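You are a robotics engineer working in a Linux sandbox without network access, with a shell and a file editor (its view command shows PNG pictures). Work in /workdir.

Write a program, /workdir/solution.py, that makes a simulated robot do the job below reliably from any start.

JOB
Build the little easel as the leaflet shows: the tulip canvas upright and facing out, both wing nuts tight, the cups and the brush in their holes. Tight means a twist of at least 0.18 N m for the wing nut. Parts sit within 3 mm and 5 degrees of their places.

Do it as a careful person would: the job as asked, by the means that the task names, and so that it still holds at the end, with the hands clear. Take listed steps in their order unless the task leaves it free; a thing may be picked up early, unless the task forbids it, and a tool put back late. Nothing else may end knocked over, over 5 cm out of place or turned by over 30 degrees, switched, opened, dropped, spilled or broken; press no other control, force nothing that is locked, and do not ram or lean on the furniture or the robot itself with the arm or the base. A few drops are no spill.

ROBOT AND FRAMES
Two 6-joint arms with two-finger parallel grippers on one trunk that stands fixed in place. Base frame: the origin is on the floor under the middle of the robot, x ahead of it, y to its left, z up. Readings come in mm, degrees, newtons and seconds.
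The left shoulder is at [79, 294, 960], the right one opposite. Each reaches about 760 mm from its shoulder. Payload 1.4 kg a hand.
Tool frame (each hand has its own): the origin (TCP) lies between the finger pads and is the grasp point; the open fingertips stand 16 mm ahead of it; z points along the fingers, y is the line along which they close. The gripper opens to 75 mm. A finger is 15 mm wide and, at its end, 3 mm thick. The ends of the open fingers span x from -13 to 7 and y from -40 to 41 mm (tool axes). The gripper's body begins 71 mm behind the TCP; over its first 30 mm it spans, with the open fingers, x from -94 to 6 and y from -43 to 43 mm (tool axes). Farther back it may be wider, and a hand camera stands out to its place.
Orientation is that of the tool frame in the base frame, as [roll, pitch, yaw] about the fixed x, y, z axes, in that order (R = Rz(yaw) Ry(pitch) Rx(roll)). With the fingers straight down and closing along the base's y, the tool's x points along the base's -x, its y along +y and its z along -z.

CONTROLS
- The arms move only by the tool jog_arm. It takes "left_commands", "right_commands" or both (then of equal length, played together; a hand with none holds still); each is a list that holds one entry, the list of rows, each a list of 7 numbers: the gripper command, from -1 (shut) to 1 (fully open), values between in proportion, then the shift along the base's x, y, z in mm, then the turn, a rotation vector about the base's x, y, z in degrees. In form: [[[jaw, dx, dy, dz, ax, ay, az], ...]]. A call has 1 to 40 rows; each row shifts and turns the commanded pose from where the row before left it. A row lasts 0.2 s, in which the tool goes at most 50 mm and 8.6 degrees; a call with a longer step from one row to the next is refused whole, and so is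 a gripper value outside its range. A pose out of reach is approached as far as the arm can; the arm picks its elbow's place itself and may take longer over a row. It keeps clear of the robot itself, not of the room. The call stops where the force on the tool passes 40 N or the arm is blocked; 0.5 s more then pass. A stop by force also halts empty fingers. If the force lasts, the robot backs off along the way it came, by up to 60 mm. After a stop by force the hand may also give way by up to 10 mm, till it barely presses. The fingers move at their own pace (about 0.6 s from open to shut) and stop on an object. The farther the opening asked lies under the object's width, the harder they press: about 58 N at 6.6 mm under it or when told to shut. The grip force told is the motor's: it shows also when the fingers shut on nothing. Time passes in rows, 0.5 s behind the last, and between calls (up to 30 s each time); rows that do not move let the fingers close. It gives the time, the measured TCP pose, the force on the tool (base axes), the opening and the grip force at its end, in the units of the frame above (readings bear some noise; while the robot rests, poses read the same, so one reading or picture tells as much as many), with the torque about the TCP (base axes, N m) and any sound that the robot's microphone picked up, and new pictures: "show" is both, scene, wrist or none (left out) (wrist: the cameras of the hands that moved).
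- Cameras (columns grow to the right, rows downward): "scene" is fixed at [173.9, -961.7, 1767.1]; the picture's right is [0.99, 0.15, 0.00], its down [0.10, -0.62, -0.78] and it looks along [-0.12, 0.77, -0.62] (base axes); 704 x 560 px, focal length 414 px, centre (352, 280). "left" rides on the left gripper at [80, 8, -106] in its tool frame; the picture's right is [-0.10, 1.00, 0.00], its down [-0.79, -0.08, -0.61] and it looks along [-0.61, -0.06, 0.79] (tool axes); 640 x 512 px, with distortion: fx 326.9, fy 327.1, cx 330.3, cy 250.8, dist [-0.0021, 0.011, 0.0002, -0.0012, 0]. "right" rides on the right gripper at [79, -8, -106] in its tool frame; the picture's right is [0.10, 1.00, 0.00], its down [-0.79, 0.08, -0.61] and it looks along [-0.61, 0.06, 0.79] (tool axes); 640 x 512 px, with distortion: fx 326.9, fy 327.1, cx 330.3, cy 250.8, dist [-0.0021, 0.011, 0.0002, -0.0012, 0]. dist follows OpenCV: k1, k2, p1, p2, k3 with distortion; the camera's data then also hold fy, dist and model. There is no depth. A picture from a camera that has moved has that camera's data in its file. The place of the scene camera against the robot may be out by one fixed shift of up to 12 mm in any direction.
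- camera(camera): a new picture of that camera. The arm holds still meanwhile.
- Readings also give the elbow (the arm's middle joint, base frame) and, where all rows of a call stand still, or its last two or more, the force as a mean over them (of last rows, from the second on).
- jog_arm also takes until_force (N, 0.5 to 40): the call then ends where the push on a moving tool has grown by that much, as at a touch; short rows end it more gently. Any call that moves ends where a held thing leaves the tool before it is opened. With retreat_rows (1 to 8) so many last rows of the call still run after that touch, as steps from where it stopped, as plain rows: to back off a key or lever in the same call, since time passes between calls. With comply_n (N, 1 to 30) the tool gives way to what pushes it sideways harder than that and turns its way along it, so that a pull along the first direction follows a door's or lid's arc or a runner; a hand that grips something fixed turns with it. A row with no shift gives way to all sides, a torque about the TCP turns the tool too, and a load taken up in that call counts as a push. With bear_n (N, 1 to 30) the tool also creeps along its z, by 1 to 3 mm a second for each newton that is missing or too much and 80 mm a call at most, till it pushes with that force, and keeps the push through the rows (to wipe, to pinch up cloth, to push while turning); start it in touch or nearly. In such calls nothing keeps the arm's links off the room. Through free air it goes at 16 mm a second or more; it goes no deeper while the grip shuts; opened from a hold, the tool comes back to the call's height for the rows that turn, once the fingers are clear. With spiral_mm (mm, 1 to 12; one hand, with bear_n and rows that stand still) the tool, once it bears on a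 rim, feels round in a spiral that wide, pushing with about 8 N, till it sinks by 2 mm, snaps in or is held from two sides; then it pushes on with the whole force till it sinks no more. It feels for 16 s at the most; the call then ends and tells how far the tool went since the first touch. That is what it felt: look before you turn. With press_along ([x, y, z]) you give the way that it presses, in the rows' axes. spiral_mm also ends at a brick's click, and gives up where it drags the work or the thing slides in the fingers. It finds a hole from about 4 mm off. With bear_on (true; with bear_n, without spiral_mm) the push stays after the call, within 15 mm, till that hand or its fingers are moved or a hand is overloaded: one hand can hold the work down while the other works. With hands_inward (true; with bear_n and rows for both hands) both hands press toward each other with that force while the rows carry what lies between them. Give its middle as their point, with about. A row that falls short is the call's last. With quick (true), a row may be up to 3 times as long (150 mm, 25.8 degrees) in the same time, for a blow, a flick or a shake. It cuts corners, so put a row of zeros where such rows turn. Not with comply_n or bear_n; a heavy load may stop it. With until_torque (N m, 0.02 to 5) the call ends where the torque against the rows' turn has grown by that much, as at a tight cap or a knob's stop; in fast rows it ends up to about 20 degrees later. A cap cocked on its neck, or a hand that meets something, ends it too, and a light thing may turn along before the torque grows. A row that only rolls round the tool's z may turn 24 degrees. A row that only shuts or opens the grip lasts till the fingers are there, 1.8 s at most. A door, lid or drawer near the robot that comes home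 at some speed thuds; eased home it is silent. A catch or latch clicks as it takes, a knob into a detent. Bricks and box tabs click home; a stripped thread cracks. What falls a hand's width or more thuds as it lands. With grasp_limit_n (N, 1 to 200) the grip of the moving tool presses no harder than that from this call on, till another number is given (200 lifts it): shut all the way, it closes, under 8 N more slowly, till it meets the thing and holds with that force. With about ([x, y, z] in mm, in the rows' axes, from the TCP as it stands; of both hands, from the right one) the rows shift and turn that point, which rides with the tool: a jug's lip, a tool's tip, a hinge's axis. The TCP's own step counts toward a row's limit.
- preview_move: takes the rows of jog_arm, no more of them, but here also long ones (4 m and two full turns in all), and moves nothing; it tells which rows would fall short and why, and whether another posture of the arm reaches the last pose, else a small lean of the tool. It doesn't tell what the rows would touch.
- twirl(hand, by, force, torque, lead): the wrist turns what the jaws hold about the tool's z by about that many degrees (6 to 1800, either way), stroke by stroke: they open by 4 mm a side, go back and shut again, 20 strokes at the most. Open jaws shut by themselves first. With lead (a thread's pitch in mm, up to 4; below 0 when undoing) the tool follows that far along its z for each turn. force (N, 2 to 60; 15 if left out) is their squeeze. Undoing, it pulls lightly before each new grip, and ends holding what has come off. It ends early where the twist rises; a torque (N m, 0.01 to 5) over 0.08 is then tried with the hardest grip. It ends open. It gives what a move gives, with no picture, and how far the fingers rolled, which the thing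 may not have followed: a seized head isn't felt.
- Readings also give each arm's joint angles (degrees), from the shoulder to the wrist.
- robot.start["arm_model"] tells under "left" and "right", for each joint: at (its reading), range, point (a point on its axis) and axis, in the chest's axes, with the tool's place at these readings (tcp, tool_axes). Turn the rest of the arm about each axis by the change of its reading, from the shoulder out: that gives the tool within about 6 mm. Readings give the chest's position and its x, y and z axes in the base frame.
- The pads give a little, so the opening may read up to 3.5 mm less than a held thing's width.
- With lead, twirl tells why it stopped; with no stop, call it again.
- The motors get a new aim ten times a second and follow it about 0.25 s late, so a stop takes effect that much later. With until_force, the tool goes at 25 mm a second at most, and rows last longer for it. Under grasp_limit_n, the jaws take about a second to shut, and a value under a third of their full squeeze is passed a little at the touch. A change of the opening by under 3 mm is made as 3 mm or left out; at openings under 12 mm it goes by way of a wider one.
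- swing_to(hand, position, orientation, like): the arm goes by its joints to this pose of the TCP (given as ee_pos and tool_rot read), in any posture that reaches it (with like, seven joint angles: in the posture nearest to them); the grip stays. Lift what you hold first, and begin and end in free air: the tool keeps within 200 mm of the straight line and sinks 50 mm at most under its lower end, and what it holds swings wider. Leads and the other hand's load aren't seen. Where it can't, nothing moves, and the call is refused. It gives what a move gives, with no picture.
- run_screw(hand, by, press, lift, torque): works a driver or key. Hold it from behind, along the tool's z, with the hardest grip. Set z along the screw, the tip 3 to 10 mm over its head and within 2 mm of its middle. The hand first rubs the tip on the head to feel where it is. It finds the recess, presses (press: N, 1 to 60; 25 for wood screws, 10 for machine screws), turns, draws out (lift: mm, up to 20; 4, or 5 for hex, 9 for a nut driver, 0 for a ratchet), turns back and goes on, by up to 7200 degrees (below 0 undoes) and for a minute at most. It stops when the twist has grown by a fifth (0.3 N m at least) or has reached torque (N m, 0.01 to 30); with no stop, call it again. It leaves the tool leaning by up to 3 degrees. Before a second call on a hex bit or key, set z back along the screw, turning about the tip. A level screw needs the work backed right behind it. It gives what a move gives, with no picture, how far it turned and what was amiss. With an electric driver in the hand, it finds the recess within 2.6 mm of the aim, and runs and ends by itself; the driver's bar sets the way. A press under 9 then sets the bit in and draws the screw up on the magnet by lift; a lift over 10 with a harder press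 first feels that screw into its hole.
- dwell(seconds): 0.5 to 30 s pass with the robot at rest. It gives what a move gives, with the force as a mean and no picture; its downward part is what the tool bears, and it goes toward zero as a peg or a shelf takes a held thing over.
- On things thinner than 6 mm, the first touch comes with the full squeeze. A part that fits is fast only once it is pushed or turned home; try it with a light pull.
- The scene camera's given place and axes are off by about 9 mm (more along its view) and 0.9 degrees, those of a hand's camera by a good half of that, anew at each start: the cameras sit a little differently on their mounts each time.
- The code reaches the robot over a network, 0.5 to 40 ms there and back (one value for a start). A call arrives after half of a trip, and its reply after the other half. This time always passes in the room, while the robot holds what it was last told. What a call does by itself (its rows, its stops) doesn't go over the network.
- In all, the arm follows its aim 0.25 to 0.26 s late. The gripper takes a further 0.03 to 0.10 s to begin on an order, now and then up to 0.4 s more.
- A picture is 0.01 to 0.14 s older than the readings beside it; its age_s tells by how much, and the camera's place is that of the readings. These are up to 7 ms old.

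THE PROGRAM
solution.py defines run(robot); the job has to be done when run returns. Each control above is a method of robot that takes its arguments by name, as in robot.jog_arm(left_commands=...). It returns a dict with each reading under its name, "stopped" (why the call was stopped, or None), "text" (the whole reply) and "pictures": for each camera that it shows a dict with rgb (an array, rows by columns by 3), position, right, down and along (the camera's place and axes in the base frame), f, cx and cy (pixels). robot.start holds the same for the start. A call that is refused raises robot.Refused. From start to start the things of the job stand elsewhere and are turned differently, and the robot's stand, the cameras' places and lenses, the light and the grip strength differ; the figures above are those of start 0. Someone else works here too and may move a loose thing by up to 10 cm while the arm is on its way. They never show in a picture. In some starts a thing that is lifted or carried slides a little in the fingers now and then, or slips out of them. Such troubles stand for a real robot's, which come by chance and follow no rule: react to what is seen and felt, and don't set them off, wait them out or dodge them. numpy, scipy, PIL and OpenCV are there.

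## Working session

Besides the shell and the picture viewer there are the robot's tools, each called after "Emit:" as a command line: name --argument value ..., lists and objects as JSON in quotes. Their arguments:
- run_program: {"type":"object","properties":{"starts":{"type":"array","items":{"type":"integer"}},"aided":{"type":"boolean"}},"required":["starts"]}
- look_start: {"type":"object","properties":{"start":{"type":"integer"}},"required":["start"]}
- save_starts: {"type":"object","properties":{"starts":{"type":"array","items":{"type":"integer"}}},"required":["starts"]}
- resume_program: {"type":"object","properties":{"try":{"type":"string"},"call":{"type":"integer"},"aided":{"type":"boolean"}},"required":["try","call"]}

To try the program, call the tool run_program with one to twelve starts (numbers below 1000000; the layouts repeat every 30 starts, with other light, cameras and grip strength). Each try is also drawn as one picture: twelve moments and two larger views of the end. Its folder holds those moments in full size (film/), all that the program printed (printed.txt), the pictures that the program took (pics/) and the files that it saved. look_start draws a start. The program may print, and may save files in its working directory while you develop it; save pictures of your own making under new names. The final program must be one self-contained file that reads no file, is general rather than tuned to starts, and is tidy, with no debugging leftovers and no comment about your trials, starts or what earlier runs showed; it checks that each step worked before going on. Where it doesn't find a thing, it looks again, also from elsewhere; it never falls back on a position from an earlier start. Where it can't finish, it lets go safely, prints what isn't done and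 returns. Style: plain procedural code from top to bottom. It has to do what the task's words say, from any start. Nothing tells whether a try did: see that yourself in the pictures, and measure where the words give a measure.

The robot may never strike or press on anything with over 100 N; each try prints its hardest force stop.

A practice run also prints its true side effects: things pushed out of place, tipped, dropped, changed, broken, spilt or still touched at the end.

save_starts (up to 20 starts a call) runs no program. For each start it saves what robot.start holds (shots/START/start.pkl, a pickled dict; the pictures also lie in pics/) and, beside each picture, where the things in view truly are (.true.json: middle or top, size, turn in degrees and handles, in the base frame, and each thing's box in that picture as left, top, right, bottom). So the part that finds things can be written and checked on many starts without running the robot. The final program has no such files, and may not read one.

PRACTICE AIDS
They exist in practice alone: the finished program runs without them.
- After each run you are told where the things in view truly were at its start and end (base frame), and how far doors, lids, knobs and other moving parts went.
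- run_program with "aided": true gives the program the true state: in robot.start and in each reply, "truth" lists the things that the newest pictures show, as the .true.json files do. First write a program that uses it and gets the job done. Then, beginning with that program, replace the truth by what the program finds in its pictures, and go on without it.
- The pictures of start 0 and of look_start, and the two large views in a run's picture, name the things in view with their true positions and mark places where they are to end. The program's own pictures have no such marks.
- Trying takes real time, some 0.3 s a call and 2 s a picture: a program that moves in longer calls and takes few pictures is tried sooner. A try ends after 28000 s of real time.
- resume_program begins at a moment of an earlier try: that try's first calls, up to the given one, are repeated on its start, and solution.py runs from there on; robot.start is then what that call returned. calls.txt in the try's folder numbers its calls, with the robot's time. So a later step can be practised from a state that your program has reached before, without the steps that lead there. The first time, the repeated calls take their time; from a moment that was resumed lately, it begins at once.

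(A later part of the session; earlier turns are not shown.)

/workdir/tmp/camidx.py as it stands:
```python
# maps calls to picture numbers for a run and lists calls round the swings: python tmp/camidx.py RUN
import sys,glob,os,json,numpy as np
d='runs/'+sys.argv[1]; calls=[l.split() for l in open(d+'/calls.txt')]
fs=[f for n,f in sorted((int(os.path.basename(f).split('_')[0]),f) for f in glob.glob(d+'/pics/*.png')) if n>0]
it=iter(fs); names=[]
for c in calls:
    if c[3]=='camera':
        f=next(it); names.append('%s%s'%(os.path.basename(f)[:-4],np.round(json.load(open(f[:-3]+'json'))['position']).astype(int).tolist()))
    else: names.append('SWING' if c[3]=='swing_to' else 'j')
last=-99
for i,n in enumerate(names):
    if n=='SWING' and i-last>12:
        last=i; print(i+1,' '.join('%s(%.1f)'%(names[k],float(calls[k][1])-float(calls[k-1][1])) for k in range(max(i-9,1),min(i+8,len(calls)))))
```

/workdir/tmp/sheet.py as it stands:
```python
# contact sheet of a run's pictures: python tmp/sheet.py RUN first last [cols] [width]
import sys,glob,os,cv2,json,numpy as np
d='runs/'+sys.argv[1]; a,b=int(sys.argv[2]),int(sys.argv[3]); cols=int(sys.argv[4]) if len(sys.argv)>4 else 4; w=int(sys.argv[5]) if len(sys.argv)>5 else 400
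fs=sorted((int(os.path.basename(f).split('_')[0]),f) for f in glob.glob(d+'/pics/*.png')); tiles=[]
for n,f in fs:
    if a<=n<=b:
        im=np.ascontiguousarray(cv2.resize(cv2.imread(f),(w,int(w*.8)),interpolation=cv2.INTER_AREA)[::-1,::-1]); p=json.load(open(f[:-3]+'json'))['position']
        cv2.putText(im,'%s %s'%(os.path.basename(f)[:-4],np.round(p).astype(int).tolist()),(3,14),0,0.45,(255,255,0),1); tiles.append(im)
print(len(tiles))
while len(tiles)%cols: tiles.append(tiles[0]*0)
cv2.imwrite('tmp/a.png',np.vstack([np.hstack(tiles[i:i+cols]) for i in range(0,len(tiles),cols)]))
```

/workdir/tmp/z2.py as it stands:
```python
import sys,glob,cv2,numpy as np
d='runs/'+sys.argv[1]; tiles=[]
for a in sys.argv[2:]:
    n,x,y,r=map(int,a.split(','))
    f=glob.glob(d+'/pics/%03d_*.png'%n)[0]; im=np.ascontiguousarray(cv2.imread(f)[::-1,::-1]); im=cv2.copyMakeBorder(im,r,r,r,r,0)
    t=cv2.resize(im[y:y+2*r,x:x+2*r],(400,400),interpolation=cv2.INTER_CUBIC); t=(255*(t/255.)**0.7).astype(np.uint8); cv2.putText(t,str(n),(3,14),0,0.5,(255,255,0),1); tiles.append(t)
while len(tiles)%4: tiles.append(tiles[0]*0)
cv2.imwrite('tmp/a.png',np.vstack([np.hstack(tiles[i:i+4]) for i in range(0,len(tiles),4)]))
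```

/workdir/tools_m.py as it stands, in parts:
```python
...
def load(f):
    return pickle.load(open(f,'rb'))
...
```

View /workdir/tmp/b.png

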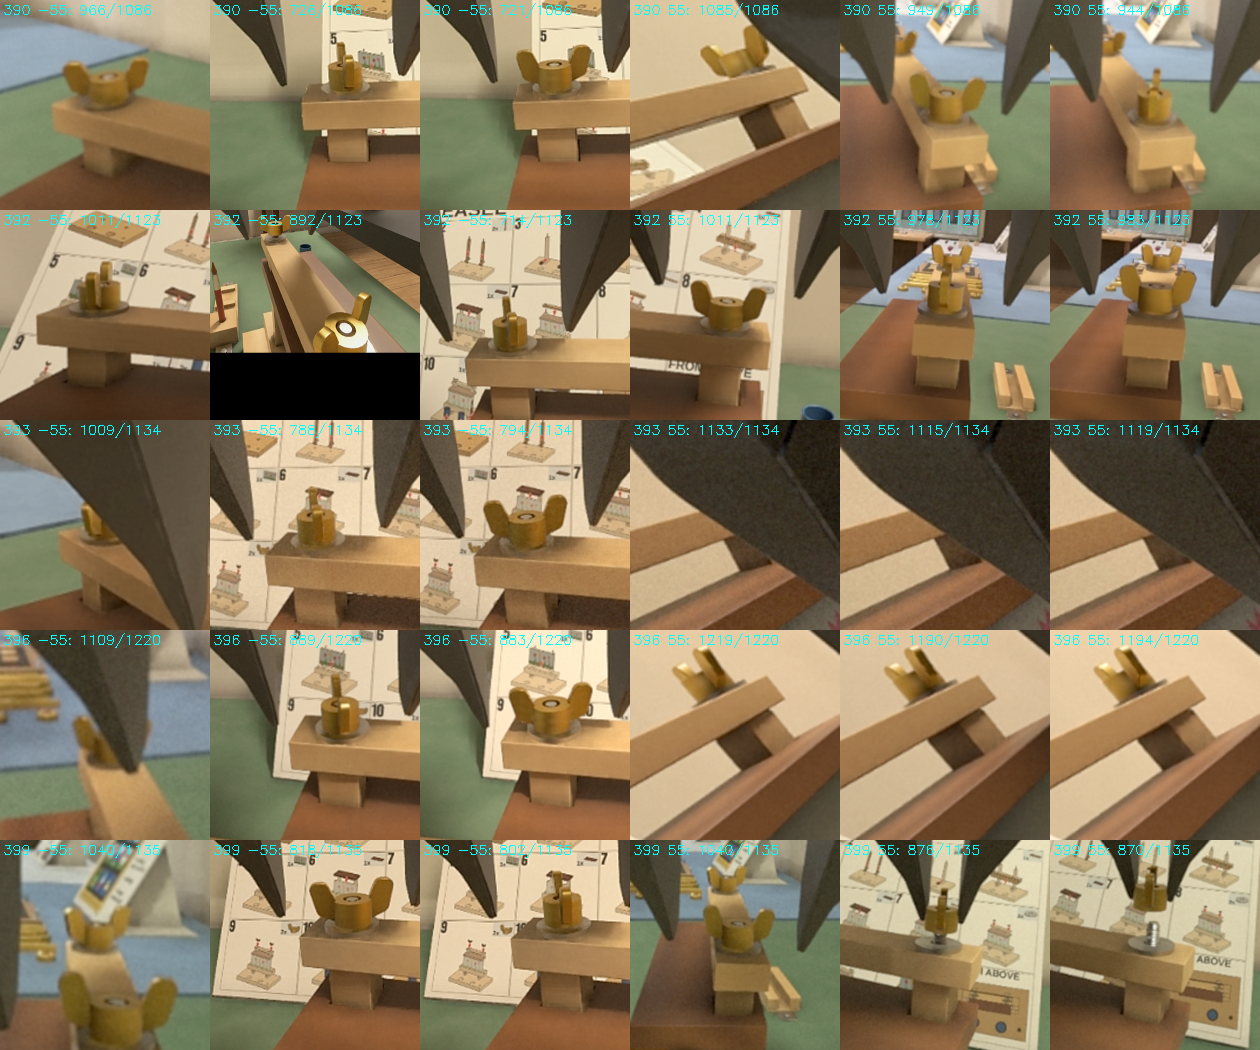

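View /workdir/tmp/a.png

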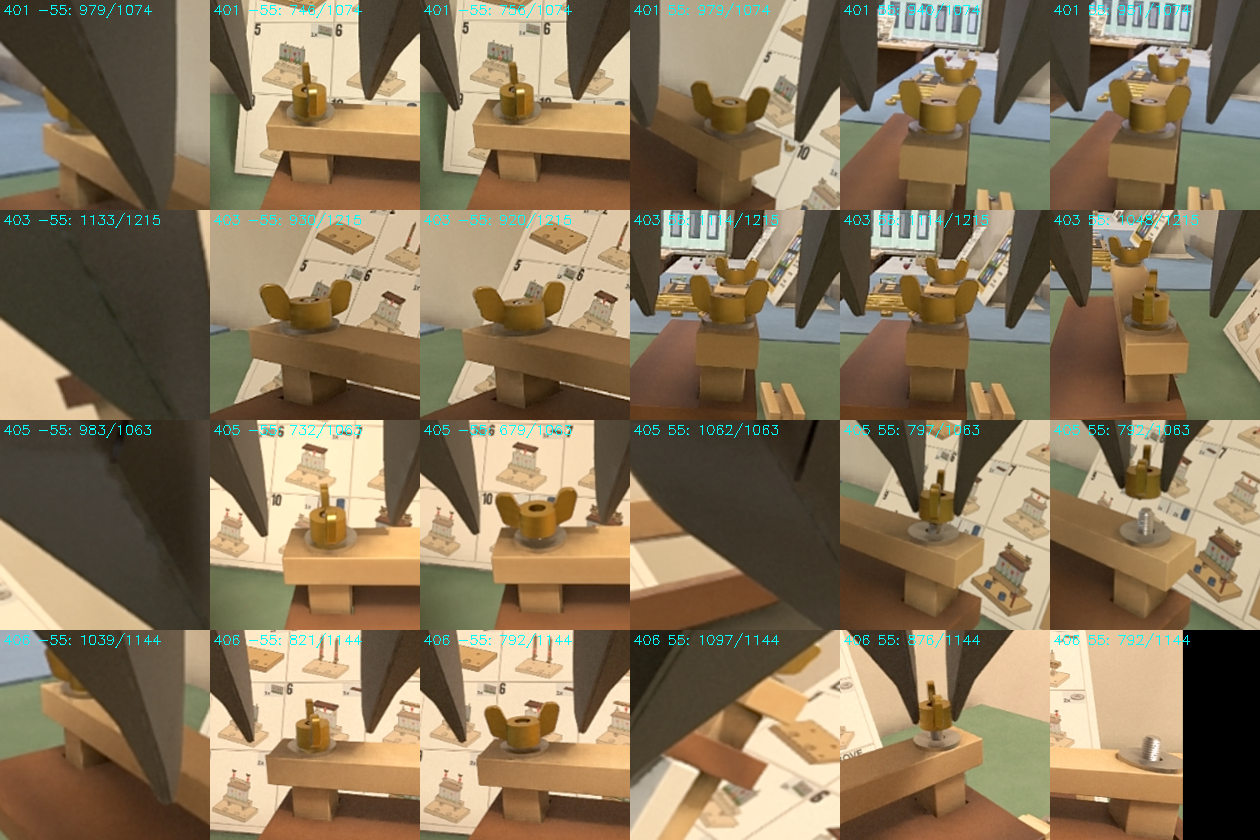

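```bash
cd /workdir; export OMP_NUM_THREADS=1; cat > tmp/m59.py <<'E'
import numpy as np
D={390:((430,20,-84),dict(ledge=[(454,23)],canvas=[(445,22)],clamp=[(450,22)],bar=[(465,24)],brush=[(393,-86)],up=[(459,79),(470,-31)],peg=[(461,-31),(450,78)],cup=[(385,-30),(375,60)])),
392:((404,74,-89),dict(ledge=[(428,74)],canvas=[(419,73)],clamp=[(424,74)],bar=[(439,74)],brush=[(357,-29)],up=[(438,129),(440,19)],peg=[(430,19),(429,129)],cup=[(354,118),(355,29)])),
393:((414,-31,-95),dict(ledge=[(438,-34)],canvas=[(429,-32)],clamp=[(434,-33)],bar=[(449,-35)],brush=[(357,-129)],up=[(444,-89)],peg=[(435,-88)],cup=[(369,18),(361,-71)])),
396:((402,66,-92),dict(ledge=[(426,66)],canvas=[(417,66)],clamp=[(422,66)],bar=[(437,66)],brush=[(351,-35)],up=[(435,10),(438,121)],peg=[(426,11)],cup=[(353,113),(351,23)])),
399:((412,-17,-98),dict(ledge=[(436,-21)],canvas=[(427,-22)],clamp=[(432,-20)],bar=[(447,-22)],brush=[(350,-112)],up=[(454,32),(439,-76)],peg=[(445,33),(430,-75)],cup=[(356,-56),(370,35)])),
401:((385,76,-91),dict(ledge=[(410,75)],canvas=[(400,75)],clamp=[(405,75)],bar=[(421,75)],brush=[(337,-27)],up=[(420,20),(421,130)],peg=[(411,21),(412,130)],cup=[(336,121),(336,31)])),
403:((453,-55,-94),dict(ledge=[(477,-57)],canvas=[(468,-58)],clamp=[(473,-57)],bar=[(488,-57)],brush=[(397,-154)],up=[(492,-3),(483,-113)],peg=[(474,-112),(483,-2)],cup=[(399,-95),(407,-7)])),
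405:((395,89,-84),dict(ledge=[(419,91)],canvas=[(410,92)],clamp=[(415,91)],bar=[(429,92)],brush=[(357,-18)],up=[(435,37),(424,147)],peg=[(415,146),(426,37)],cup=[(350,39),(341,128)])),
406:((396,19,-95),dict(ledge=[(421,17)],canvas=[(413,17)],clamp=[(416,17)],bar=[(431,16)],brush=[(340,-79)],up=[(427,-38),(436,71)],peg=[(417,-37),(427,72)],cup=[(350,68),(343,-22)]))}
N=dict(ledge=(0,24.7),canvas=(0,16),clamp=(0,20.4),bar=(0,35),brush=(103,-48),up=(55,35),peg=(55,26),cup=(45,-50))
for s,((x,y,a),P) in D.items():
    a=np.radians(a); R=np.array([[np.cos(a),np.sin(a)],[-np.sin(a),np.cos(a)]]); o=[]
    for k,v in P.items():
        q=(np.array(v)-[x,y])@R.T; o.append('%s %.1f'%(k,max(np.hypot(abs(p[0])-N[k][0],p[1]-N[k][1]) for p in q)))
    print(s,*o,sep=' | ')
E
python tmp/m59.py
python - <<'E'
import glob,os,json,cv2,numpy as np
tiles=[]
for s,x,y,yaw,lo,hi in ((393,414,-31,-95,960,1012),(405,395,89,-84,940,990)):
    d='runs/059_start%d'%s; yaw=np.radians(yaw); R=np.array([[np.cos(yaw),-np.sin(yaw)],[np.sin(yaw),np.cos(yaw)]]); p=np.array([*(R@[55,35]+[x,y]),944]); c=[]
    for n,f in sorted((int(os.path.basename(f).split('_')[0]),f) for f in glob.glob(d+'/pics/*.png')):
        if not lo<=n<=hi: continue
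        j=json.load(open(f[:-3]+'json')); v=p-j['position']; z=v@j['along']; fx=j.get('f',j.get('fx')); u=fx*(v@j['right'])/z+j['cx']; w=fx*(v@j['down'])/z+j['cy']
        if 60<z<220 and 30<u<610 and 30<w<480:
            r=int(42*327/z); im=cv2.copyMakeBorder(cv2.imread(f),r,r,r,r,0); t=np.ascontiguousarray(cv2.resize(im[int(w):int(w)+2*r,int(u):int(u)+2*r],(240,240),interpolation=cv2.INTER_CUBIC)[::-1,::-1])
            cv2.putText(t,'%d: %d'%(s,n),(3,14),0,0.45,(255,255,0),1); c.append(t)
    c=c[-4:]; c+=[np.zeros((240,240,3),np.uint8)]*(4-len(c)); tiles.append(np.hstack(c))
cv2.imwrite('tmp/b.png',np.vstack(tiles))
E
python tmp/camidx.py 059_start391 | cut -c1-300; ls runs/059_start391/pics/*.png | sed 's/.*\///' | sort -n | tail -75 | tr '\n' ' '
```

```text
390 | ledge 0.7 | canvas 1.0 | clamp 0.3 | bar 0.4 | brush 1.5 | up 0.6 | peg 1.2 | cup 0.7
392 | ledge 0.8 | canvas 1.6 | clamp 0.5 | bar 0.6 | brush 1.2 | up 0.6 | peg 1.1 | cup 0.9
393 | ledge 1.0 | canvas 1.0 | clamp 0.4 | bar 1.0 | brush 0.5 | up 0.2 | peg 0.1 | cup 0.9
396 | ledge 1.1 | canvas 1.1 | clamp 0.8 | bar 1.2 | brush 0.6 | up 1.5 | peg 0.9 | cup 0.7
399 | ledge 0.7 | canvas 2.9 | clamp 0.3 | bar 0.4 | brush 0.3 | up 0.7 | peg 0.9 | cup 1.4
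401 | ledge 0.6 | canvas 1.2 | clamp 0.8 | bar 1.1 | brush 2.0 | up 1.0 | peg 1.1 | cup 2.0
403 | ledge 0.7 | canvas 2.1 | clamp 0.7 | bar 0.4 | brush 1.0 | up 1.3 | peg 1.1 | cup 1.7
405 | ledge 0.8 | canvas 1.6 | clamp 0.3 | bar 1.0 | brush 1.1 | up 1.1 | peg 0.6 | cup 0.7
406 | ledge 0.4 | canvas 1.2 | clamp 0.4 | bar 0.1 | brush 0.9 | up 1.3 | peg 1.1 | cup 0.9
779 822_left[314, -20, 984](0.1) j(0.9) j(1.1) j(4.5) j(3.8) 827_left[315, -19, 983](0.0) j(0.8) j(1.1) j(3.6) SWING(0.8) j(0.9) j(1.0) j(1.3) j(1.3) 836_left[364, 112, 987](0.1) j(4.5) 838_left[371, 85, 1022](0.0)
974 1022_left[227, 156, 936](0.0) j(7.4) 1024_left[299, 156, 974](0.1) j(18.7) j(15.6) j(6.8) 1029_right[238, -51, 873](0.1) j(1.0) j(0.9) SWING(0.8) j(1.3) j(6.9) j(7.7) 1036_left[239, -59, 879](0.0) j(1.0) j(0.9) SWING(0.8)
996 j(1.0) j(1.0) j(0.7) j(0.7) j(1.7) j(6.9) j(1.4) j(1.1) j(1.1) SWING(0.8) j(2.7) SWING(0.8) j(3.0) SWING(0.7) j(3.0) SWING(0.8) j(0.9)
857_right.png 860_right.png 871_right.png 872_left.png 875_right.png 876_left.png 880_right.png 881_left.png 888_right.png 893_right.png 897_right.png 904_right.png 907_right.png 910_right.png 912_right.png 914_right.png 916_right.png 921_right.png 923_right.png 925_right.png 928_left.png 932_right.png 934_right.png 937_left.png 940_left.png 944_right.png 947_left.png 950_right.png 953_left.png 955_left.png 960_right.png 962_right.png 964_right.png 966_right.png 968_right.png 972_left.png 975_right.png 977_right.png 979_right.png 983_right.png 985_right.png 987_right.png 990_left.png 992_left.png 995_right.png 998_left.png 1001_left.png 1005_right.png 1007_right.png 1013_left.png 1016_right.png 1020_left.png 1022_left.png 1024_left.png 1029_right.png 1036_left.png 1044_right.png 1065_right.png 1068_left.png 1070_left.png 1072_left.png 1076_right.png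 1078_right.png 1080_right.png 1082_right.png 1084_right.png 1089_left.png 1091_left.png 1094_right.png 1096_right.png 1100_left.png 1102_left.png 1104_left.png 1107_right.png 1109_right.png 
```

View /workdir/tmp/b.png

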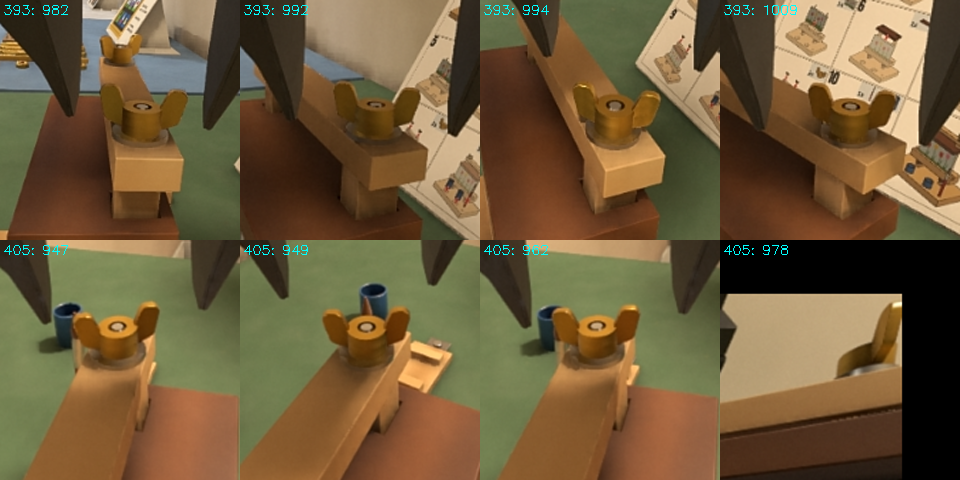

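```bash
cd /workdir; export OMP_NUM_THREADS=1; python tmp/sheet.py 059_start391 836 916 5 330; sed -n '/^def centre_home/,/^def twist_in/p' src/work.py; awk '$1>=812 && $1<=875' runs/059_start391/calls.txt | awk '{printf "%s:%s:%s ", $1,$2,substr($4,1,3)}'; cat tmp/resurvey.py | head -30
```

```text
22
def centre_home(step, goal, hands):
    """Stands the canvas down in the middle of the groove, along which it can slide. True if it got there."""
    held, along = S['held'], S['things']['base']['pose'][:3, 0]
    hand, lead, floor = held['hand'], 0.0, 0.0
    for attempt in range(10):
        S['goal'][hand], T = tool(hand), frame(along * lead) @ way_in(step, goal, floor)
        settle(hand, shift(z=4) @ T, held['pose'][:3, 3], 1.0, tries=2)
        drive(hand, shift(z=np.array([2, 0, -1, -1, -1])) @ T, -np.array([0, 0, 0, 1, 2])[:, None] * UP, held['pose'][:3, 3])
        line_up(step, hands)
        aside = off_by(hand, way_in(step, goal, 0), held['pose'][:3, 3]) @ along
        log('aside', aside, height_of(step, goal))
        if abs(aside) < 0.6 + 0.1 * attempt or height_of(step, goal) > 6.5:
            return height_of(step, goal) < 6.5
        lead, floor = lead - aside / 2, np.clip(height_of(step, goal) - 1.5, 0, 3)
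    return False


def caught(step, goal, hands):
    """True if the nut is seen to have sunk far enough onto its stud for the thread to hold it."""
    line_up(step, hands)
    log('caught?', height_of(step, goal))
    return height_of(step, goal) < step['lead'] - 2.6


def drop_home(step, goal, hands):
    """Lowers the washer till the fingertips are just over the crossbar. True if it is seen to be so far down the stud that it can't tip off."""
    hand = S['held']['hand']
    for press in range(3):
        S['goal'][hand] = way_in(step, goal, height_of(step, goal))
        glide(hand, way_in(step, goal, 4), 2, push=-press * UP, point=PAD[:3, 3])
        seen = line_up(step, hands)
        off = off_by(hand, way_in(step, goal, 0), S['held']['pose'][:3, 3])
        log('home?', seen, off)
        if not seen or off[2] < 7:
            break
    return seen and norm(off[:2]) < 8 and off[2] < 8.3


def twist_in(step, goal, hands):
812:1669.8:jog 813:1670.5:jog 814:1671.3:jog 815:1672.4:jog 816:1674.1:jog 817:1679.9:jog 818:1686.2:jog 819:1686.3:cam 820:1686.3:cam 821:1687.5:jog 822:1688.2:jog 823:1688.2:cam 824:1688.3:cam 825:1689.5:jog 826:1697.1:jog 827:1697.1:cam 828:1697.2:cam 829:1698.3:jog 830:1699.3:jog 831:1700.4:jog 832:1702.2:jog 833:1708.2:jog 834:1711.9:jog 835:1711.9:cam 836:1715.3:jog 837:1716.0:jog 838:1717.3:jog 839:1721.1:jog 840:1721.1:cam 841:1724.6:jog 842:1725.9:jog 843:1729.7:jog 844:1729.7:cam 845:1733.2:jog 846:1734.5:jog 847:1735.5:jog 848:1736.4:jog 849:1737.5:jog 850:1738.9:jog 851:1738.9:cam 852:1743.0:jog 853:1747.8:jog 854:1747.8:cam 855:1754.1:jog 856:1758.5:jog 857:1758.5:cam 858:1767.2:jog 859:1767.2:cam 860:1774.0:jog 861:1774.0:cam 862:1779.7:jog 863:1779.7:cam 864:1784.8:jog 865:1786.1:jog 866:1792.1:jog 867:1792.1:cam 868:1799.2:jog 869:1799.2:cam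 870:1804.8:jog 871:1804.9:cam 872:1815.2:jog 873:1823.8:jog 874:1823.8:cam 875:1835.0:jog # replays the survey of any run from its pictures: python tmp/resurvey.py RUN...
import sys,json
exec(open('/workdir/fake.py').read().split('def look(hand)')[0])
QUIET=[False]
def log(*a):
    if not QUIET[0] and a[0] in('locate','things'): print(*[x.round(2) if isinstance(x,np.ndarray) else x for x in a],flush=True)
class Out(BaseException): pass
def resurvey(run):
    fs=sorted((int(os.path.basename(f).split('_')[0]),f) for f in glob.glob('/workdir/runs/%s/pics/*.png'%run))
    fs=[f for n,f in fs if n>0][:20]; wid=[30,50]+[75]*8+[30,50]+[75]*8
    now={'time':0}
    for h in SIDE:
        P=posture(h,250,480,1000,30,10); now.update({h+'_ee_pos':P[:3,3],h+'_tool_rot':Rotation.from_matrix(P[:3,:3]).as_euler('xyz',degrees=True),h+'_opening':75,h+'_gripper_force':0})
    begin(Fake(now)); VIEWS.clear()
    def look(hand):
        if not fs: raise Out()
        f=fs.pop(0); j=json.load(open(f[:-3]+'json')); assert hand in f,(hand,f,len(fs))
        if os.environ.get("DBG"): print(hand,f)
        R=np.array([j['right'],j['down'],j['along']]).T; u,_,vt=np.linalg.svd(R)
        view=make_view(dict(j,rgb=cv2.imread(f)[:,:,::-1].copy()))
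        view.update(hand=hand,q=joints(hand,frame(j['position'],u@vt)@inv(mount(hand)))[0],opening=wid.pop(0),file=f)
        view['pose']=camera_pose(hand,view['q']); view['blocked']=cover(view,gripper(round(view['opening'])),inv(S['mount'][hand]),3); VIEWS.append(view)
        return view
    globals().update(look=look,travel=lambda *a:None,park=lambda *a:None,set_grip=lambda *a:None)
    try: survey()
    except Out: print('hunt needed', [n for n in SOUGHT if n not in S['things']])
VIEWS=[]
if __name__=='__main__':
    for run in sys.argv[1:]: resurvey(run)
```

View /workdir/tmp/a.png

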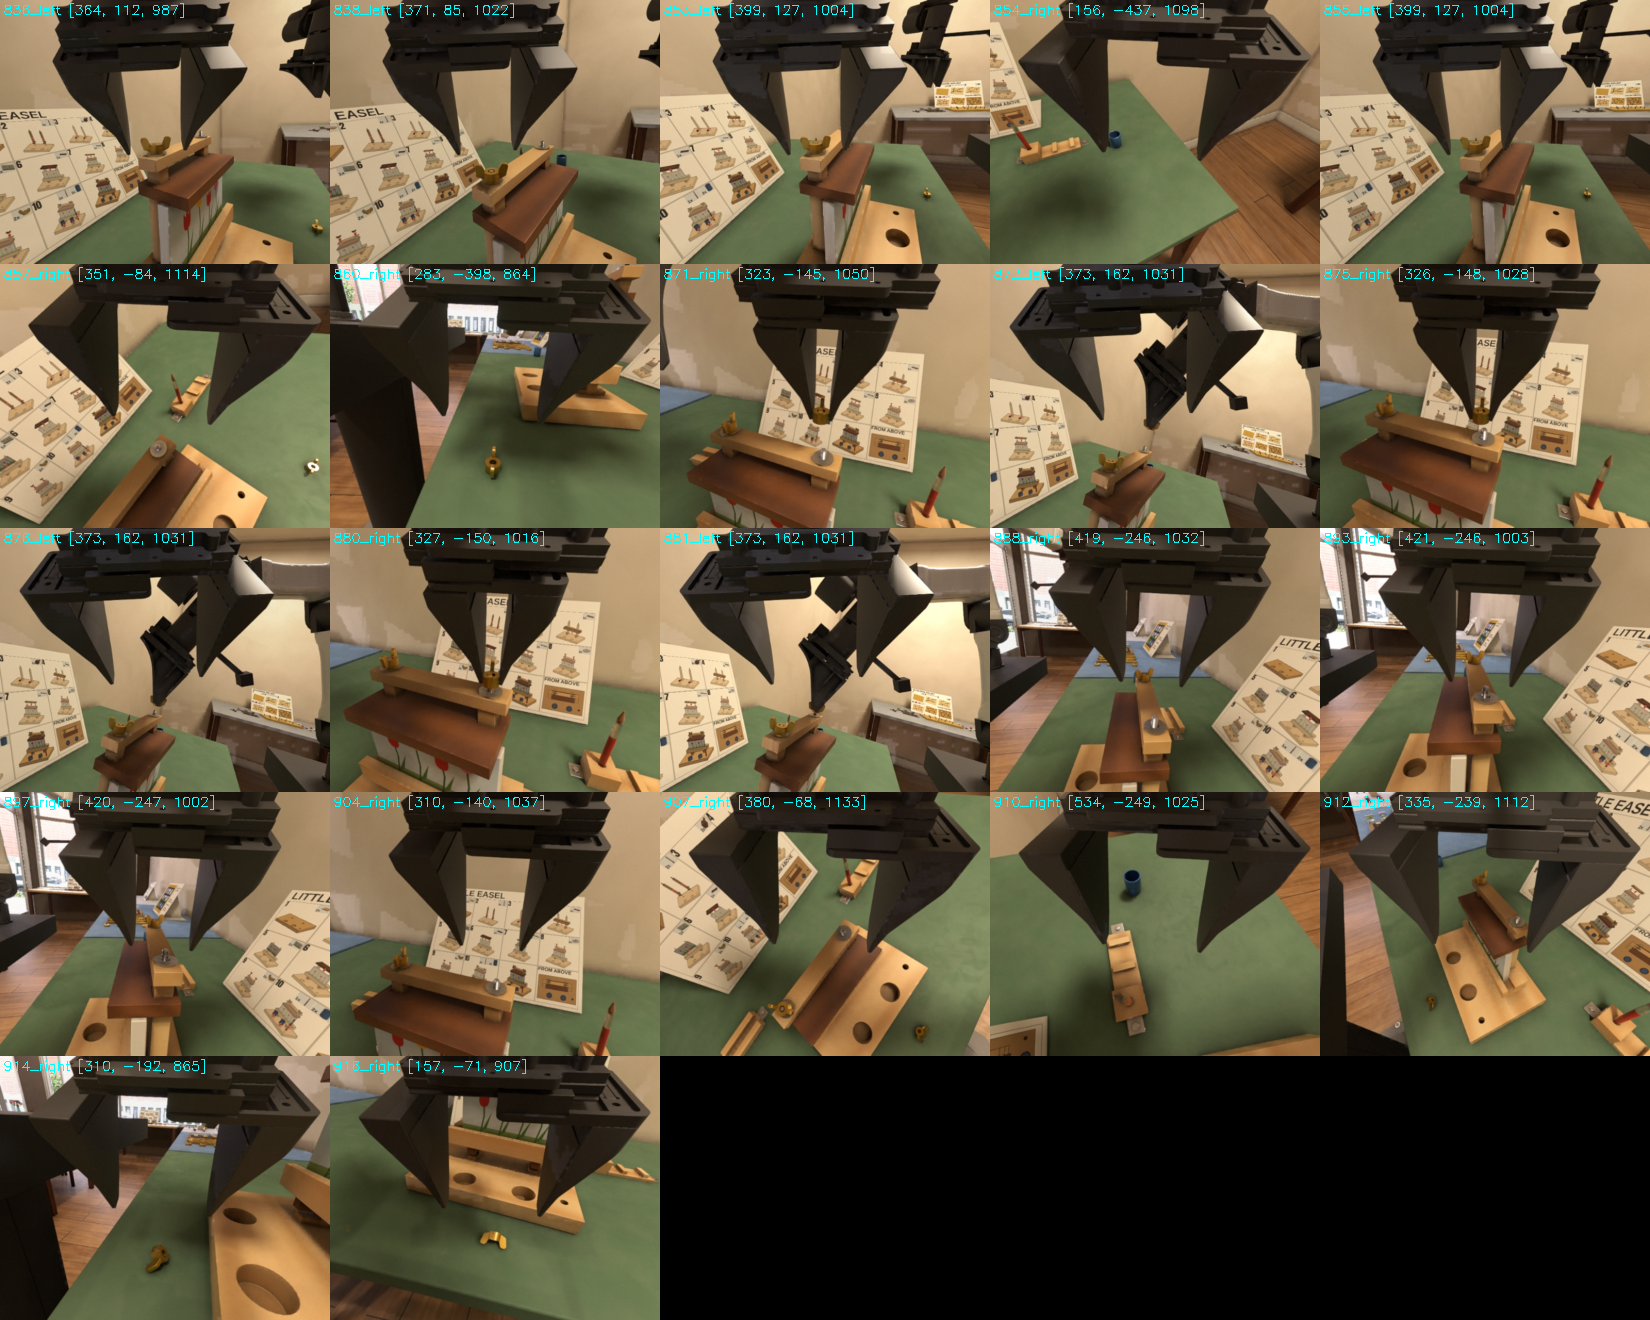

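```bash
cd /workdir; export OMP_NUM_THREADS=1; python tmp/z2.py 059_start391 875,313,312,45 880,313,312,45 876,308,345,28 881,300,352,28 914,300,392,45 916,310,357,45 1029,320,330,90 1044,320,330,90; grep -h -B3 -A1 "caught?" runs/056*/log.txt | grep "entered?\|caught?" | awk '{printf "%s %s | ", $2,$NF}'; echo; cat src/models.py | sed -n 54,62p; sed -n '/^def guesses/,/^def learn_from_base/p' src/find.py
```

```text
caught? 8.54 | caught? 5.48 | caught? 5.47 | caught? 5.63 | caught? 8.97 | caught? 6.1 | caught? 8.55 | caught? 5.62 | caught? 8.81 | caught? 8.86 | caught? 8.68 | caught? 5.59 | caught? 5.38 | caught? 8.94 | caught? 9.01 | caught? 5.56 | caught? 8.58 | caught? 5.26 | caught? 5.54 | caught? 8.73 | caught? 5.47 | caught? 8.82 | caught? 8.68 | caught? 5.8 | caught? 8.7 | caught? 5.64 | caught? 5.41 | caught? 8.74 | caught? 5.5 | caught? 5.52 | caught? 5.6 | caught? 8.75 | caught? 5.3 | caught? 5.7 | caught? 8.7 | caught? 5.43 | 
WING = np.array([(7, 2), (13, 5), (15, 13), (14, 15.7), (11, 16.5), (8, 14), (7, 10)])
NUT = shape(1, rod((0, 0, 0), (0, 0, 9.5), 6.9), ring((0, 0, 9.5), 3.14),
            *[prism([(s * x, -1.75, z) for x, z in WING], (0, 3.5, 0)) for s in (-1, 1)])
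WASHER = shape(1, rod((0, 0, 0), (0, 0, 2), 10), ring((0, 0, 2), 3.4))
CUP = shape(2, rod((0, 0, 0), (0, 0, 42), 16.5), ring((0, 0, 42), 14.5))
BRUSH = shape(2, rod((0, 0, 0), (0, 0, 82), 4.8), {'solids': rod((0, 0, 82), (0, 0, 130), 4.5)['solids']})
CANVAS = shape(3, block(-75, 75, -6, 6, 0, 90))
STAND = shape(3, block(-50, 50, -21, -7, 0, 18), block(-50, 50, 7, 21, 0, 18), {'solids': block(-72, 72, -12, 12, 0, 5)['solids']})
RACK = shape(2, block(-22, 22, -20, 20, 0, 30), block(-22, 22, -120, -20, 0, 8), block(-18, 18, -60.3, -49.7, 8, 16),
def guesses(views, kind, count):
    """The likeliest places of a thing of that kind, by its colour and its outline from above, each with its score."""
    model = KINDS[kind].get('sign', KINDS[kind]['model'])
    rest, seen = centred(model, KINDS[kind]['rest']), from_above(views, KINDS[kind]['colour'], KINDS[kind]['levels'])
    best, yaws = np.zeros(seen.shape, np.float32), np.zeros(seen.shape)
    for yaw in range(0, 360, 5 if np.ptp(bounds(model)) > 60 else 15):
        score = cv2.filter2D(seen, -1, footprint(model, rz(yaw) @ rest, 3))
        yaws[score > best], best = yaw, np.maximum(score, best)
    best *= on_table(GRID, 10)
    for _ in range(count):
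        cell = np.unravel_index(best.argmax(), best.shape)
        yield best[cell], [frame(GRID[cell]) @ rz(yaws[cell] + flip) @ rest for flip in ((0, 60, 120) if kind == 'nut' else (0, 180))]
        best[norm(GRID - GRID[cell]) < 20] = 0


def mouth_shown(view, pose):
    """Over 0 if the cup's end in view is as the pose has it, dark if open and bright if closed; 0 if no end shows."""
    eye = unit(apply(inv(pose), view['pose'][:3, 3]) - 21 * UP)
    side = apply(rz(np.arange(-50, 51, 10)), 16.5 * unit(eye * [1, 1, 0]) + 21 * UP)
    uv, weight = pixels(view, apply(pose, np.vstack([(0, 0, 42 * (eye[2] > 0)), side])), view['blocked'])
    blue = sample(np.float32(view['rgb'][..., 2]), uv)
    log('mouth', eye[2], blue[0] / np.median(blue[1:]), weight[0])
    return eye[2] * (0.4 * np.median(blue[1:]) - blue[0]) * (abs(eye[2]) > 0.35 and weight[0] > 0.4)


def judge(views, name, reach):
    """Refines a thing's place in the views. Gives the share of its edges that they bear out."""
    thing = S['things'][name]
    results = [sight(view, name, reach, max(reach, 4)) for view in views]
    weights = np.array([r['count'] / norm(r['C'][:3, 3]) for r in results]) ** 2 + 1e-9
    trust = weights * np.array([r['support'] for r in results]) ** 6 + 1e-15
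    thing['pose'] = nudged(thing['pose'], np.average([gap(thing['pose'], r['pose'])[[0, 1, 5]] for r in results], 0, trust))
    if thing['kind'] == 'tipped cup' and sum(mouth_shown(view, thing['pose']) for view in views) <= 0:
        return 0
    return np.average([r['support'] for r in results], 0, weights) * min(max(r['count'] for r in results) / 45, 1)


def locate(views, name, hints=(), least=0.85):
    """Searches the views for a thing, among all that is not known yet, and notes it if found. Gives the places that look like it."""
    kind, masks, found = name.split()[0], [covered(view) for view in views], []
    points, ways = KINDS[kind]['model']['points'], [kind] + ['tipped cup'] * (kind == 'cup' and len(hints) > 0)
    tries = [(0.3 if k else 0.6, [pose]) for k, pose in enumerate(hints)]
    for k, (score, poses) in enumerate(tries + [guess for way in ways for guess in guesses(views, way, 5) if guess[0] > 0.42]):
        shown = [np.sqrt(pixels(view, apply(poses[0], points), mask)[1].clip(0)).sum() for view, mask in zip(views, masks)]
        best = [tinted(views[k]) for k in np.argsort(shown)[-3:]]
        for pose in poses:
            S['things'][name] = easel(pose) if kind == 'base' else new_thing(kind, pose)
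            judge(best, name, np.clip(np.ptp(points, axis=0).max() / 12, 5, 30))
            support = judge(best, name, 2) * on_table(S['things'][name]['pose'][:3, 3], 0)
            thing = S['things'].pop(name)
            inside = room(apply(thing['pose'], fill(thing['model'], 8)[:, None, :3]), np.zeros(1), scenery(S['things'])) < 0
            if inside.mean() < 0.25 or k < len(hints):
                found.append((support + score / 3, support, score, thing))
    log('locate', name, *[np.array(f[1:3]) for f in sorted(found, key=lambda f: -f[0])[:4]])
    found.sort(key=lambda f: -f[0])
    S['things'].update([(name, thing) for total, support, score, thing in found if support > least - 0.35 and total > least][:1])
    return [apply(thing['pose'], points.mean(0)) for total, support, score, thing in found if score > 0.62]


def learn_from_base(views):
```

View /workdir/tmp/a.png

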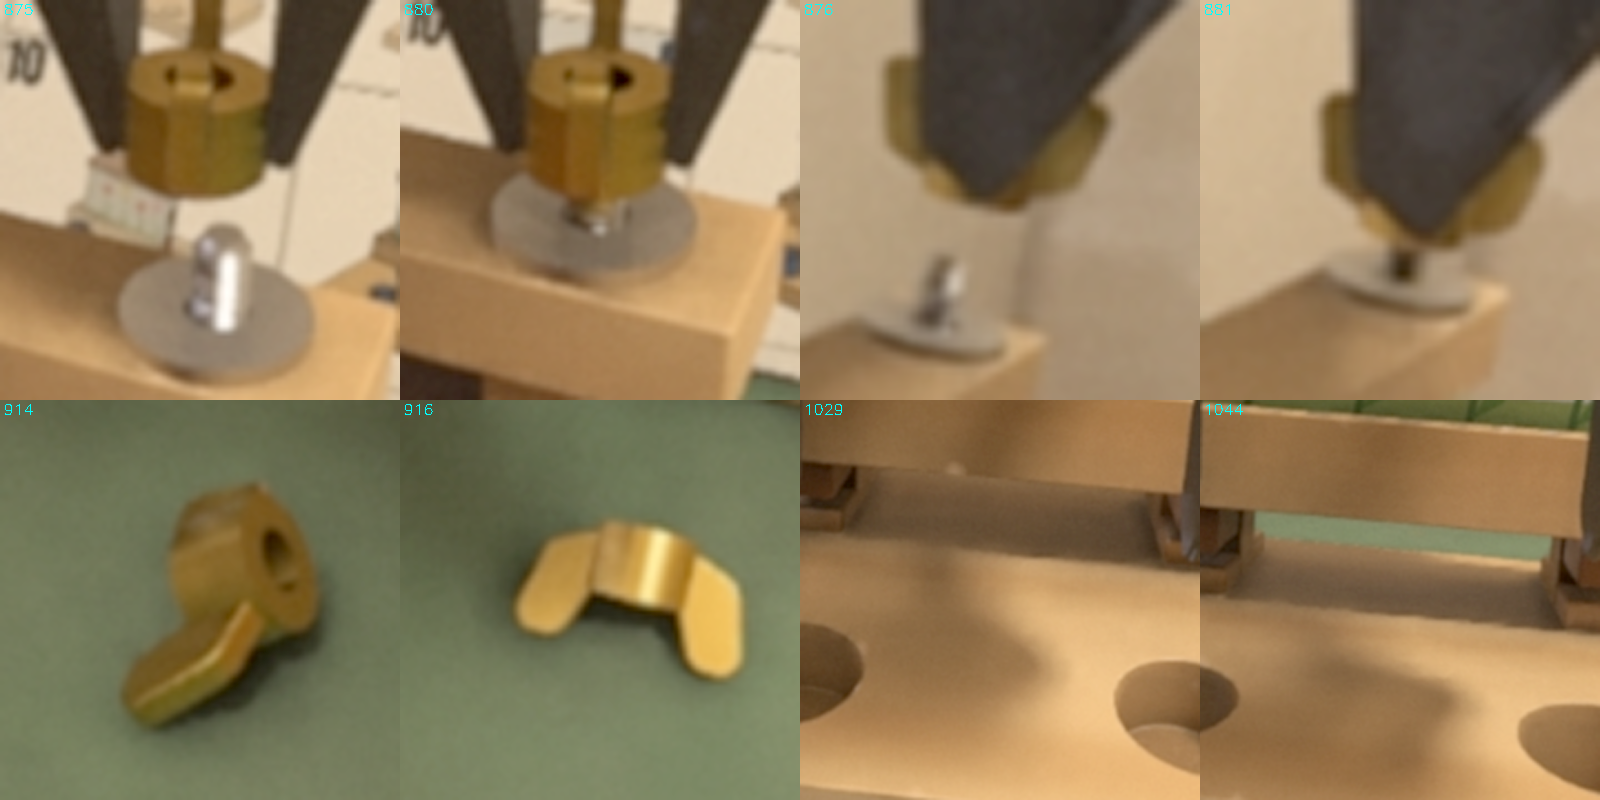

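```bash
cd /workdir; export OMP_NUM_THREADS=1; sed -n 1,40p fake.py; sed -n '/^def fit(/,/^def best_shift/p' src/vis.py; sed -n '/^def best_shift/,/^def /p' src/vis.py | head -30; cat runs/059_start391/pics/880_right.json; sed -n '/^def look(/,/^def /p' src/ctl.py
```

```text
# offline kinematic stand-in, for planner tests
import sys,os,glob,time,pickle,json
os.chdir('/workdir')
FILES=['kin','vis','models','parts','devlog','ctl','plan','find','work','job']
for f in FILES:
    if os.path.exists(f'src/{f}.py'): exec(compile(open(f'src/{f}.py').read(),f'src/{f}.py','exec'))
from tools_m import *
VERB=[0]
def log(*a):
    if VERB[0]: print(*[round(float(x),2) if isinstance(x,(float,np.floating)) else x for x in a])
def log_call(*a): D['n']+=1
def log_fit(*a): pass
def log_truth(*a): pass
def checkpoint(**k): pass
class Fake:
    class Refused(Exception): pass
    def __init__(s,now): s.now=dict(now,stopped=None,text='',left_force=0,right_force=0); s.start=s.now; s.width=0
    def jog_arm(s,**kw):
        s.now=dict(s.now)
        for h in SIDE:
            if h+'_commands' not in kw: continue
            T=S['aim'][h].copy()
            for r in kw[h+'_commands'][0]:
                assert norm(np.array(r[1:4]))<=50 and norm(np.array(r[4:]))<=8.6,r
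                T=frame(T[:3,3]+r[1:4],rot(r[4:])@T[:3,:3]); s.now['time']+=.2
            s.now[h+'_ee_pos']=T[:3,3].tolist(); s.now[h+'_tool_rot']=Rotation.from_matrix(T[:3,:3]).as_euler('xyz',degrees=True).tolist()
            s.now[h+'_opening']=max((r[0]+1)*37.5,s.width if r[0]==-1 else 0); s.now['time']+=.5
        return s.now
def look(hand):
    D['v']+=1; q=angles(hand); return dict(S['blank'][hand],hand=hand,q=q,opening=opening(hand),pose=camera_pose(hand,q),n=0)
def sight(view,name,*a,**k):
    return dict(support=1,count=200,pose=S['things'][name]['pose'],C=inv(view['pose'])@S['things'][name]['pose'])
def tinted(v): return v
grasp0=grasp
def grasp(move): S['robot'].width=move['grip']['width']-.7; return grasp0(move)
beyond0=beyond
def beyond(hand,q,*a):
    held=S['held']; S['held']=None; r=beyond0(hand,q); S['held']=held; return r
def sight_held(view,*a,**k): return dict(support=1,count=200,pose=S['held']['pose'])
def line_up(step,hands): D['v']+=len(hands); return 2
def fit(view, model, C, spread, others=(), widths=(4, 2.5, 1.5, 1, 0.8), prior=None):
    """Fits the model's pose in the camera's frame to the picture's edges; spread is the prior's (mm, deg)."""
    prior = C if prior is None else prior
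    hold = np.diag(1 / np.square(spread)) if np.ndim(spread) == 1 else spread
    result = {'C': C, 'support': 0.0, 'count': 0, 'info': np.zeros((6, 6))}
    for width in widths:
        points, tangents = contour(view, model, C, others)
        if len(points) < 8:
            return result
        uv, normal = image_edges(view, C, points, tangents)
        offsets, weights = find_edges(view, uv, normal, int(2.5 * width + 1))
        J = slope(view, C, points, normal)
        away = untwist(inv(prior) @ C)
        x = np.zeros(6)
        for _ in range(4):
            w = weights * np.exp(-0.5 * ((offsets - (J @ x)[:, None]) / width) ** 2)
            total = w.sum(1)
            goal = (w * offsets).sum(1) / (total + 1e-9)
            trust = total / (total + 0.3)
            info = (J * trust[:, None]).T @ J / 2.0
            x = np.linalg.solve(info + hold, J.T @ (trust * goal) / 2.0 - hold @ away)
        C = C @ twist(x)
    near = (np.minimum(2 * weights, 1) * (np.abs(offsets - (J @ x)[:, None]) < 1.3)).max(1)
    return {'C': C, 'support': near.mean(), 'count': len(points), 'info': info}


def cover(view, model, C, grow=0, mask=None):
    """The picture's pixels that the model's bodies cover."""
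    mask = np.zeros(view['blocked'].shape, np.uint8) if mask is None else mask
    own = np.zeros_like(mask)
    for body in model['solids']:
        P = apply(C, body['corners'])
        if P[:, 2].min() > 5:
            uv = np.clip(project(view, P), -2000, 2500)
            cv2.fillConvexPoly(own, cv2.convexHull(np.round(uv * 4).astype(np.int32)), 1, shift=2)
    if grow:
        kernel = cv2.getStructuringElement(cv2.MORPH_ELLIPSE, (2 * abs(grow) + 1,) * 2)
        own = cv2.dilate(own, kernel) if grow > 0 else cv2.erode(own, kernel)
    return mask | own


def fit_views(items, C, spread, widths=(3, 2, 1.5, 1, 0.8)):
    """Fits one pose to several (view, model) pairs."""
    prior, hold = C, np.diag(1 / np.square(spread))
    for width in widths:
        results = [fit(view, model, C, spread, widths=(width,)) for view, model in items]
        info = sum(r['info'] for r in results)
        pull = sum((r['info'] + hold) @ untwist(inv(C) @ r['C']) for r in results)
        C = C @ twist(np.linalg.solve(info + hold, pull - hold @ untwist(inv(prior) @ C)))
    return C


def find_mount(hand, views):
    """Where the hand's camera truly sits, from the fingers' outline at several openings."""
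    C = inv(mount(hand))
    across, deep = np.arange(-11, 11.1, 1.0), np.arange(-21, 21.1, 1.5)
    shifts = np.stack(np.meshgrid(across, across, deep), -1).reshape(-1, 3)
    items = [(view, finger_edges(hand, view['opening'])) for view in views]
    score = 0
    for view, model in items:
        points, tangents = model['points'][::4], model['tangents'][::4]
        normal = image_edges(view, C, points, tangents)[1]
        a, b = strength(view, project(view, apply(C, points) + shifts[:, None]), normal)
        score = score + np.clip(a - b, 0, 0.15).mean(1)
    return inv(fit_views(items, frame(shifts[score.argmax()]) @ C, [3, 3, 3, 0.5, 0.5, 0.5]))
def best_shift(view, model, C, reach, others=()):
    """Moves the model across the picture by up to reach px to where its edges find most support."""
    points, tangents = contour(view, model, C, others)
    if len(points) < 8:
        return C
    pick = slice(None, None, max(1, len(points) // 150))
    uv, normal = image_edges(view, C, points[pick], tangents[pick])
    s = np.arange(-reach, reach + 0.1, 1.5)
    shifts = np.stack(np.meshgrid(s, s), -1).reshape(-1, 2)
    across, along = strength(view, uv + shifts[:, None], normal)
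    score = np.clip(across - along, 0, 0.1).mean(1) * (1 - 0.15 * (shifts ** 2).sum(1) / reach ** 2)
    du, dv = shifts[score.argmax()]
    middle = apply(C, points.mean(0))
    goal = middle + np.array([du / view['fx'], dv / view['fy'], 0]) * middle[2]
    axis = np.cross(unit(middle), unit(goal))
    return frame(R=rot(np.degrees(axis))) @ C


def fit(view, model, C, spread, others=(), widths=(4, 2.5, 1.5, 1, 0.8), prior=None):
{"position": [326.8, -150.1, 1016.3], "right": [-0.2734, 0.9583, -0.0828], "down": [0.3399, 0.1769, 0.9237], "along": [0.8999, 0.2244, -0.374], "f": 326.9, "cx": 330.3, "cy": 250.8, "fy": 327.1, "dist": [-0.0021, 0.011, 0.0002, -0.0012, 0], "model": "radial", "age_s": 0.033}def look(hand):
    """A picture of the hand's camera, with the camera's pose and the hand itself masked out."""
    reply = S['robot'].camera(camera=hand)
    view = make_view(reply['pictures'][hand])
    view.update(hand=hand, q=angles(hand), opening=opening(hand))
    view['pose'] = camera_pose(hand, view['q'])
    view['blocked'] = cover(view, gripper(round(view['opening'])), inv(S['mount'][hand]), 3)
    log_view(view, reply)
    return view


def misses(sights, marks):
```

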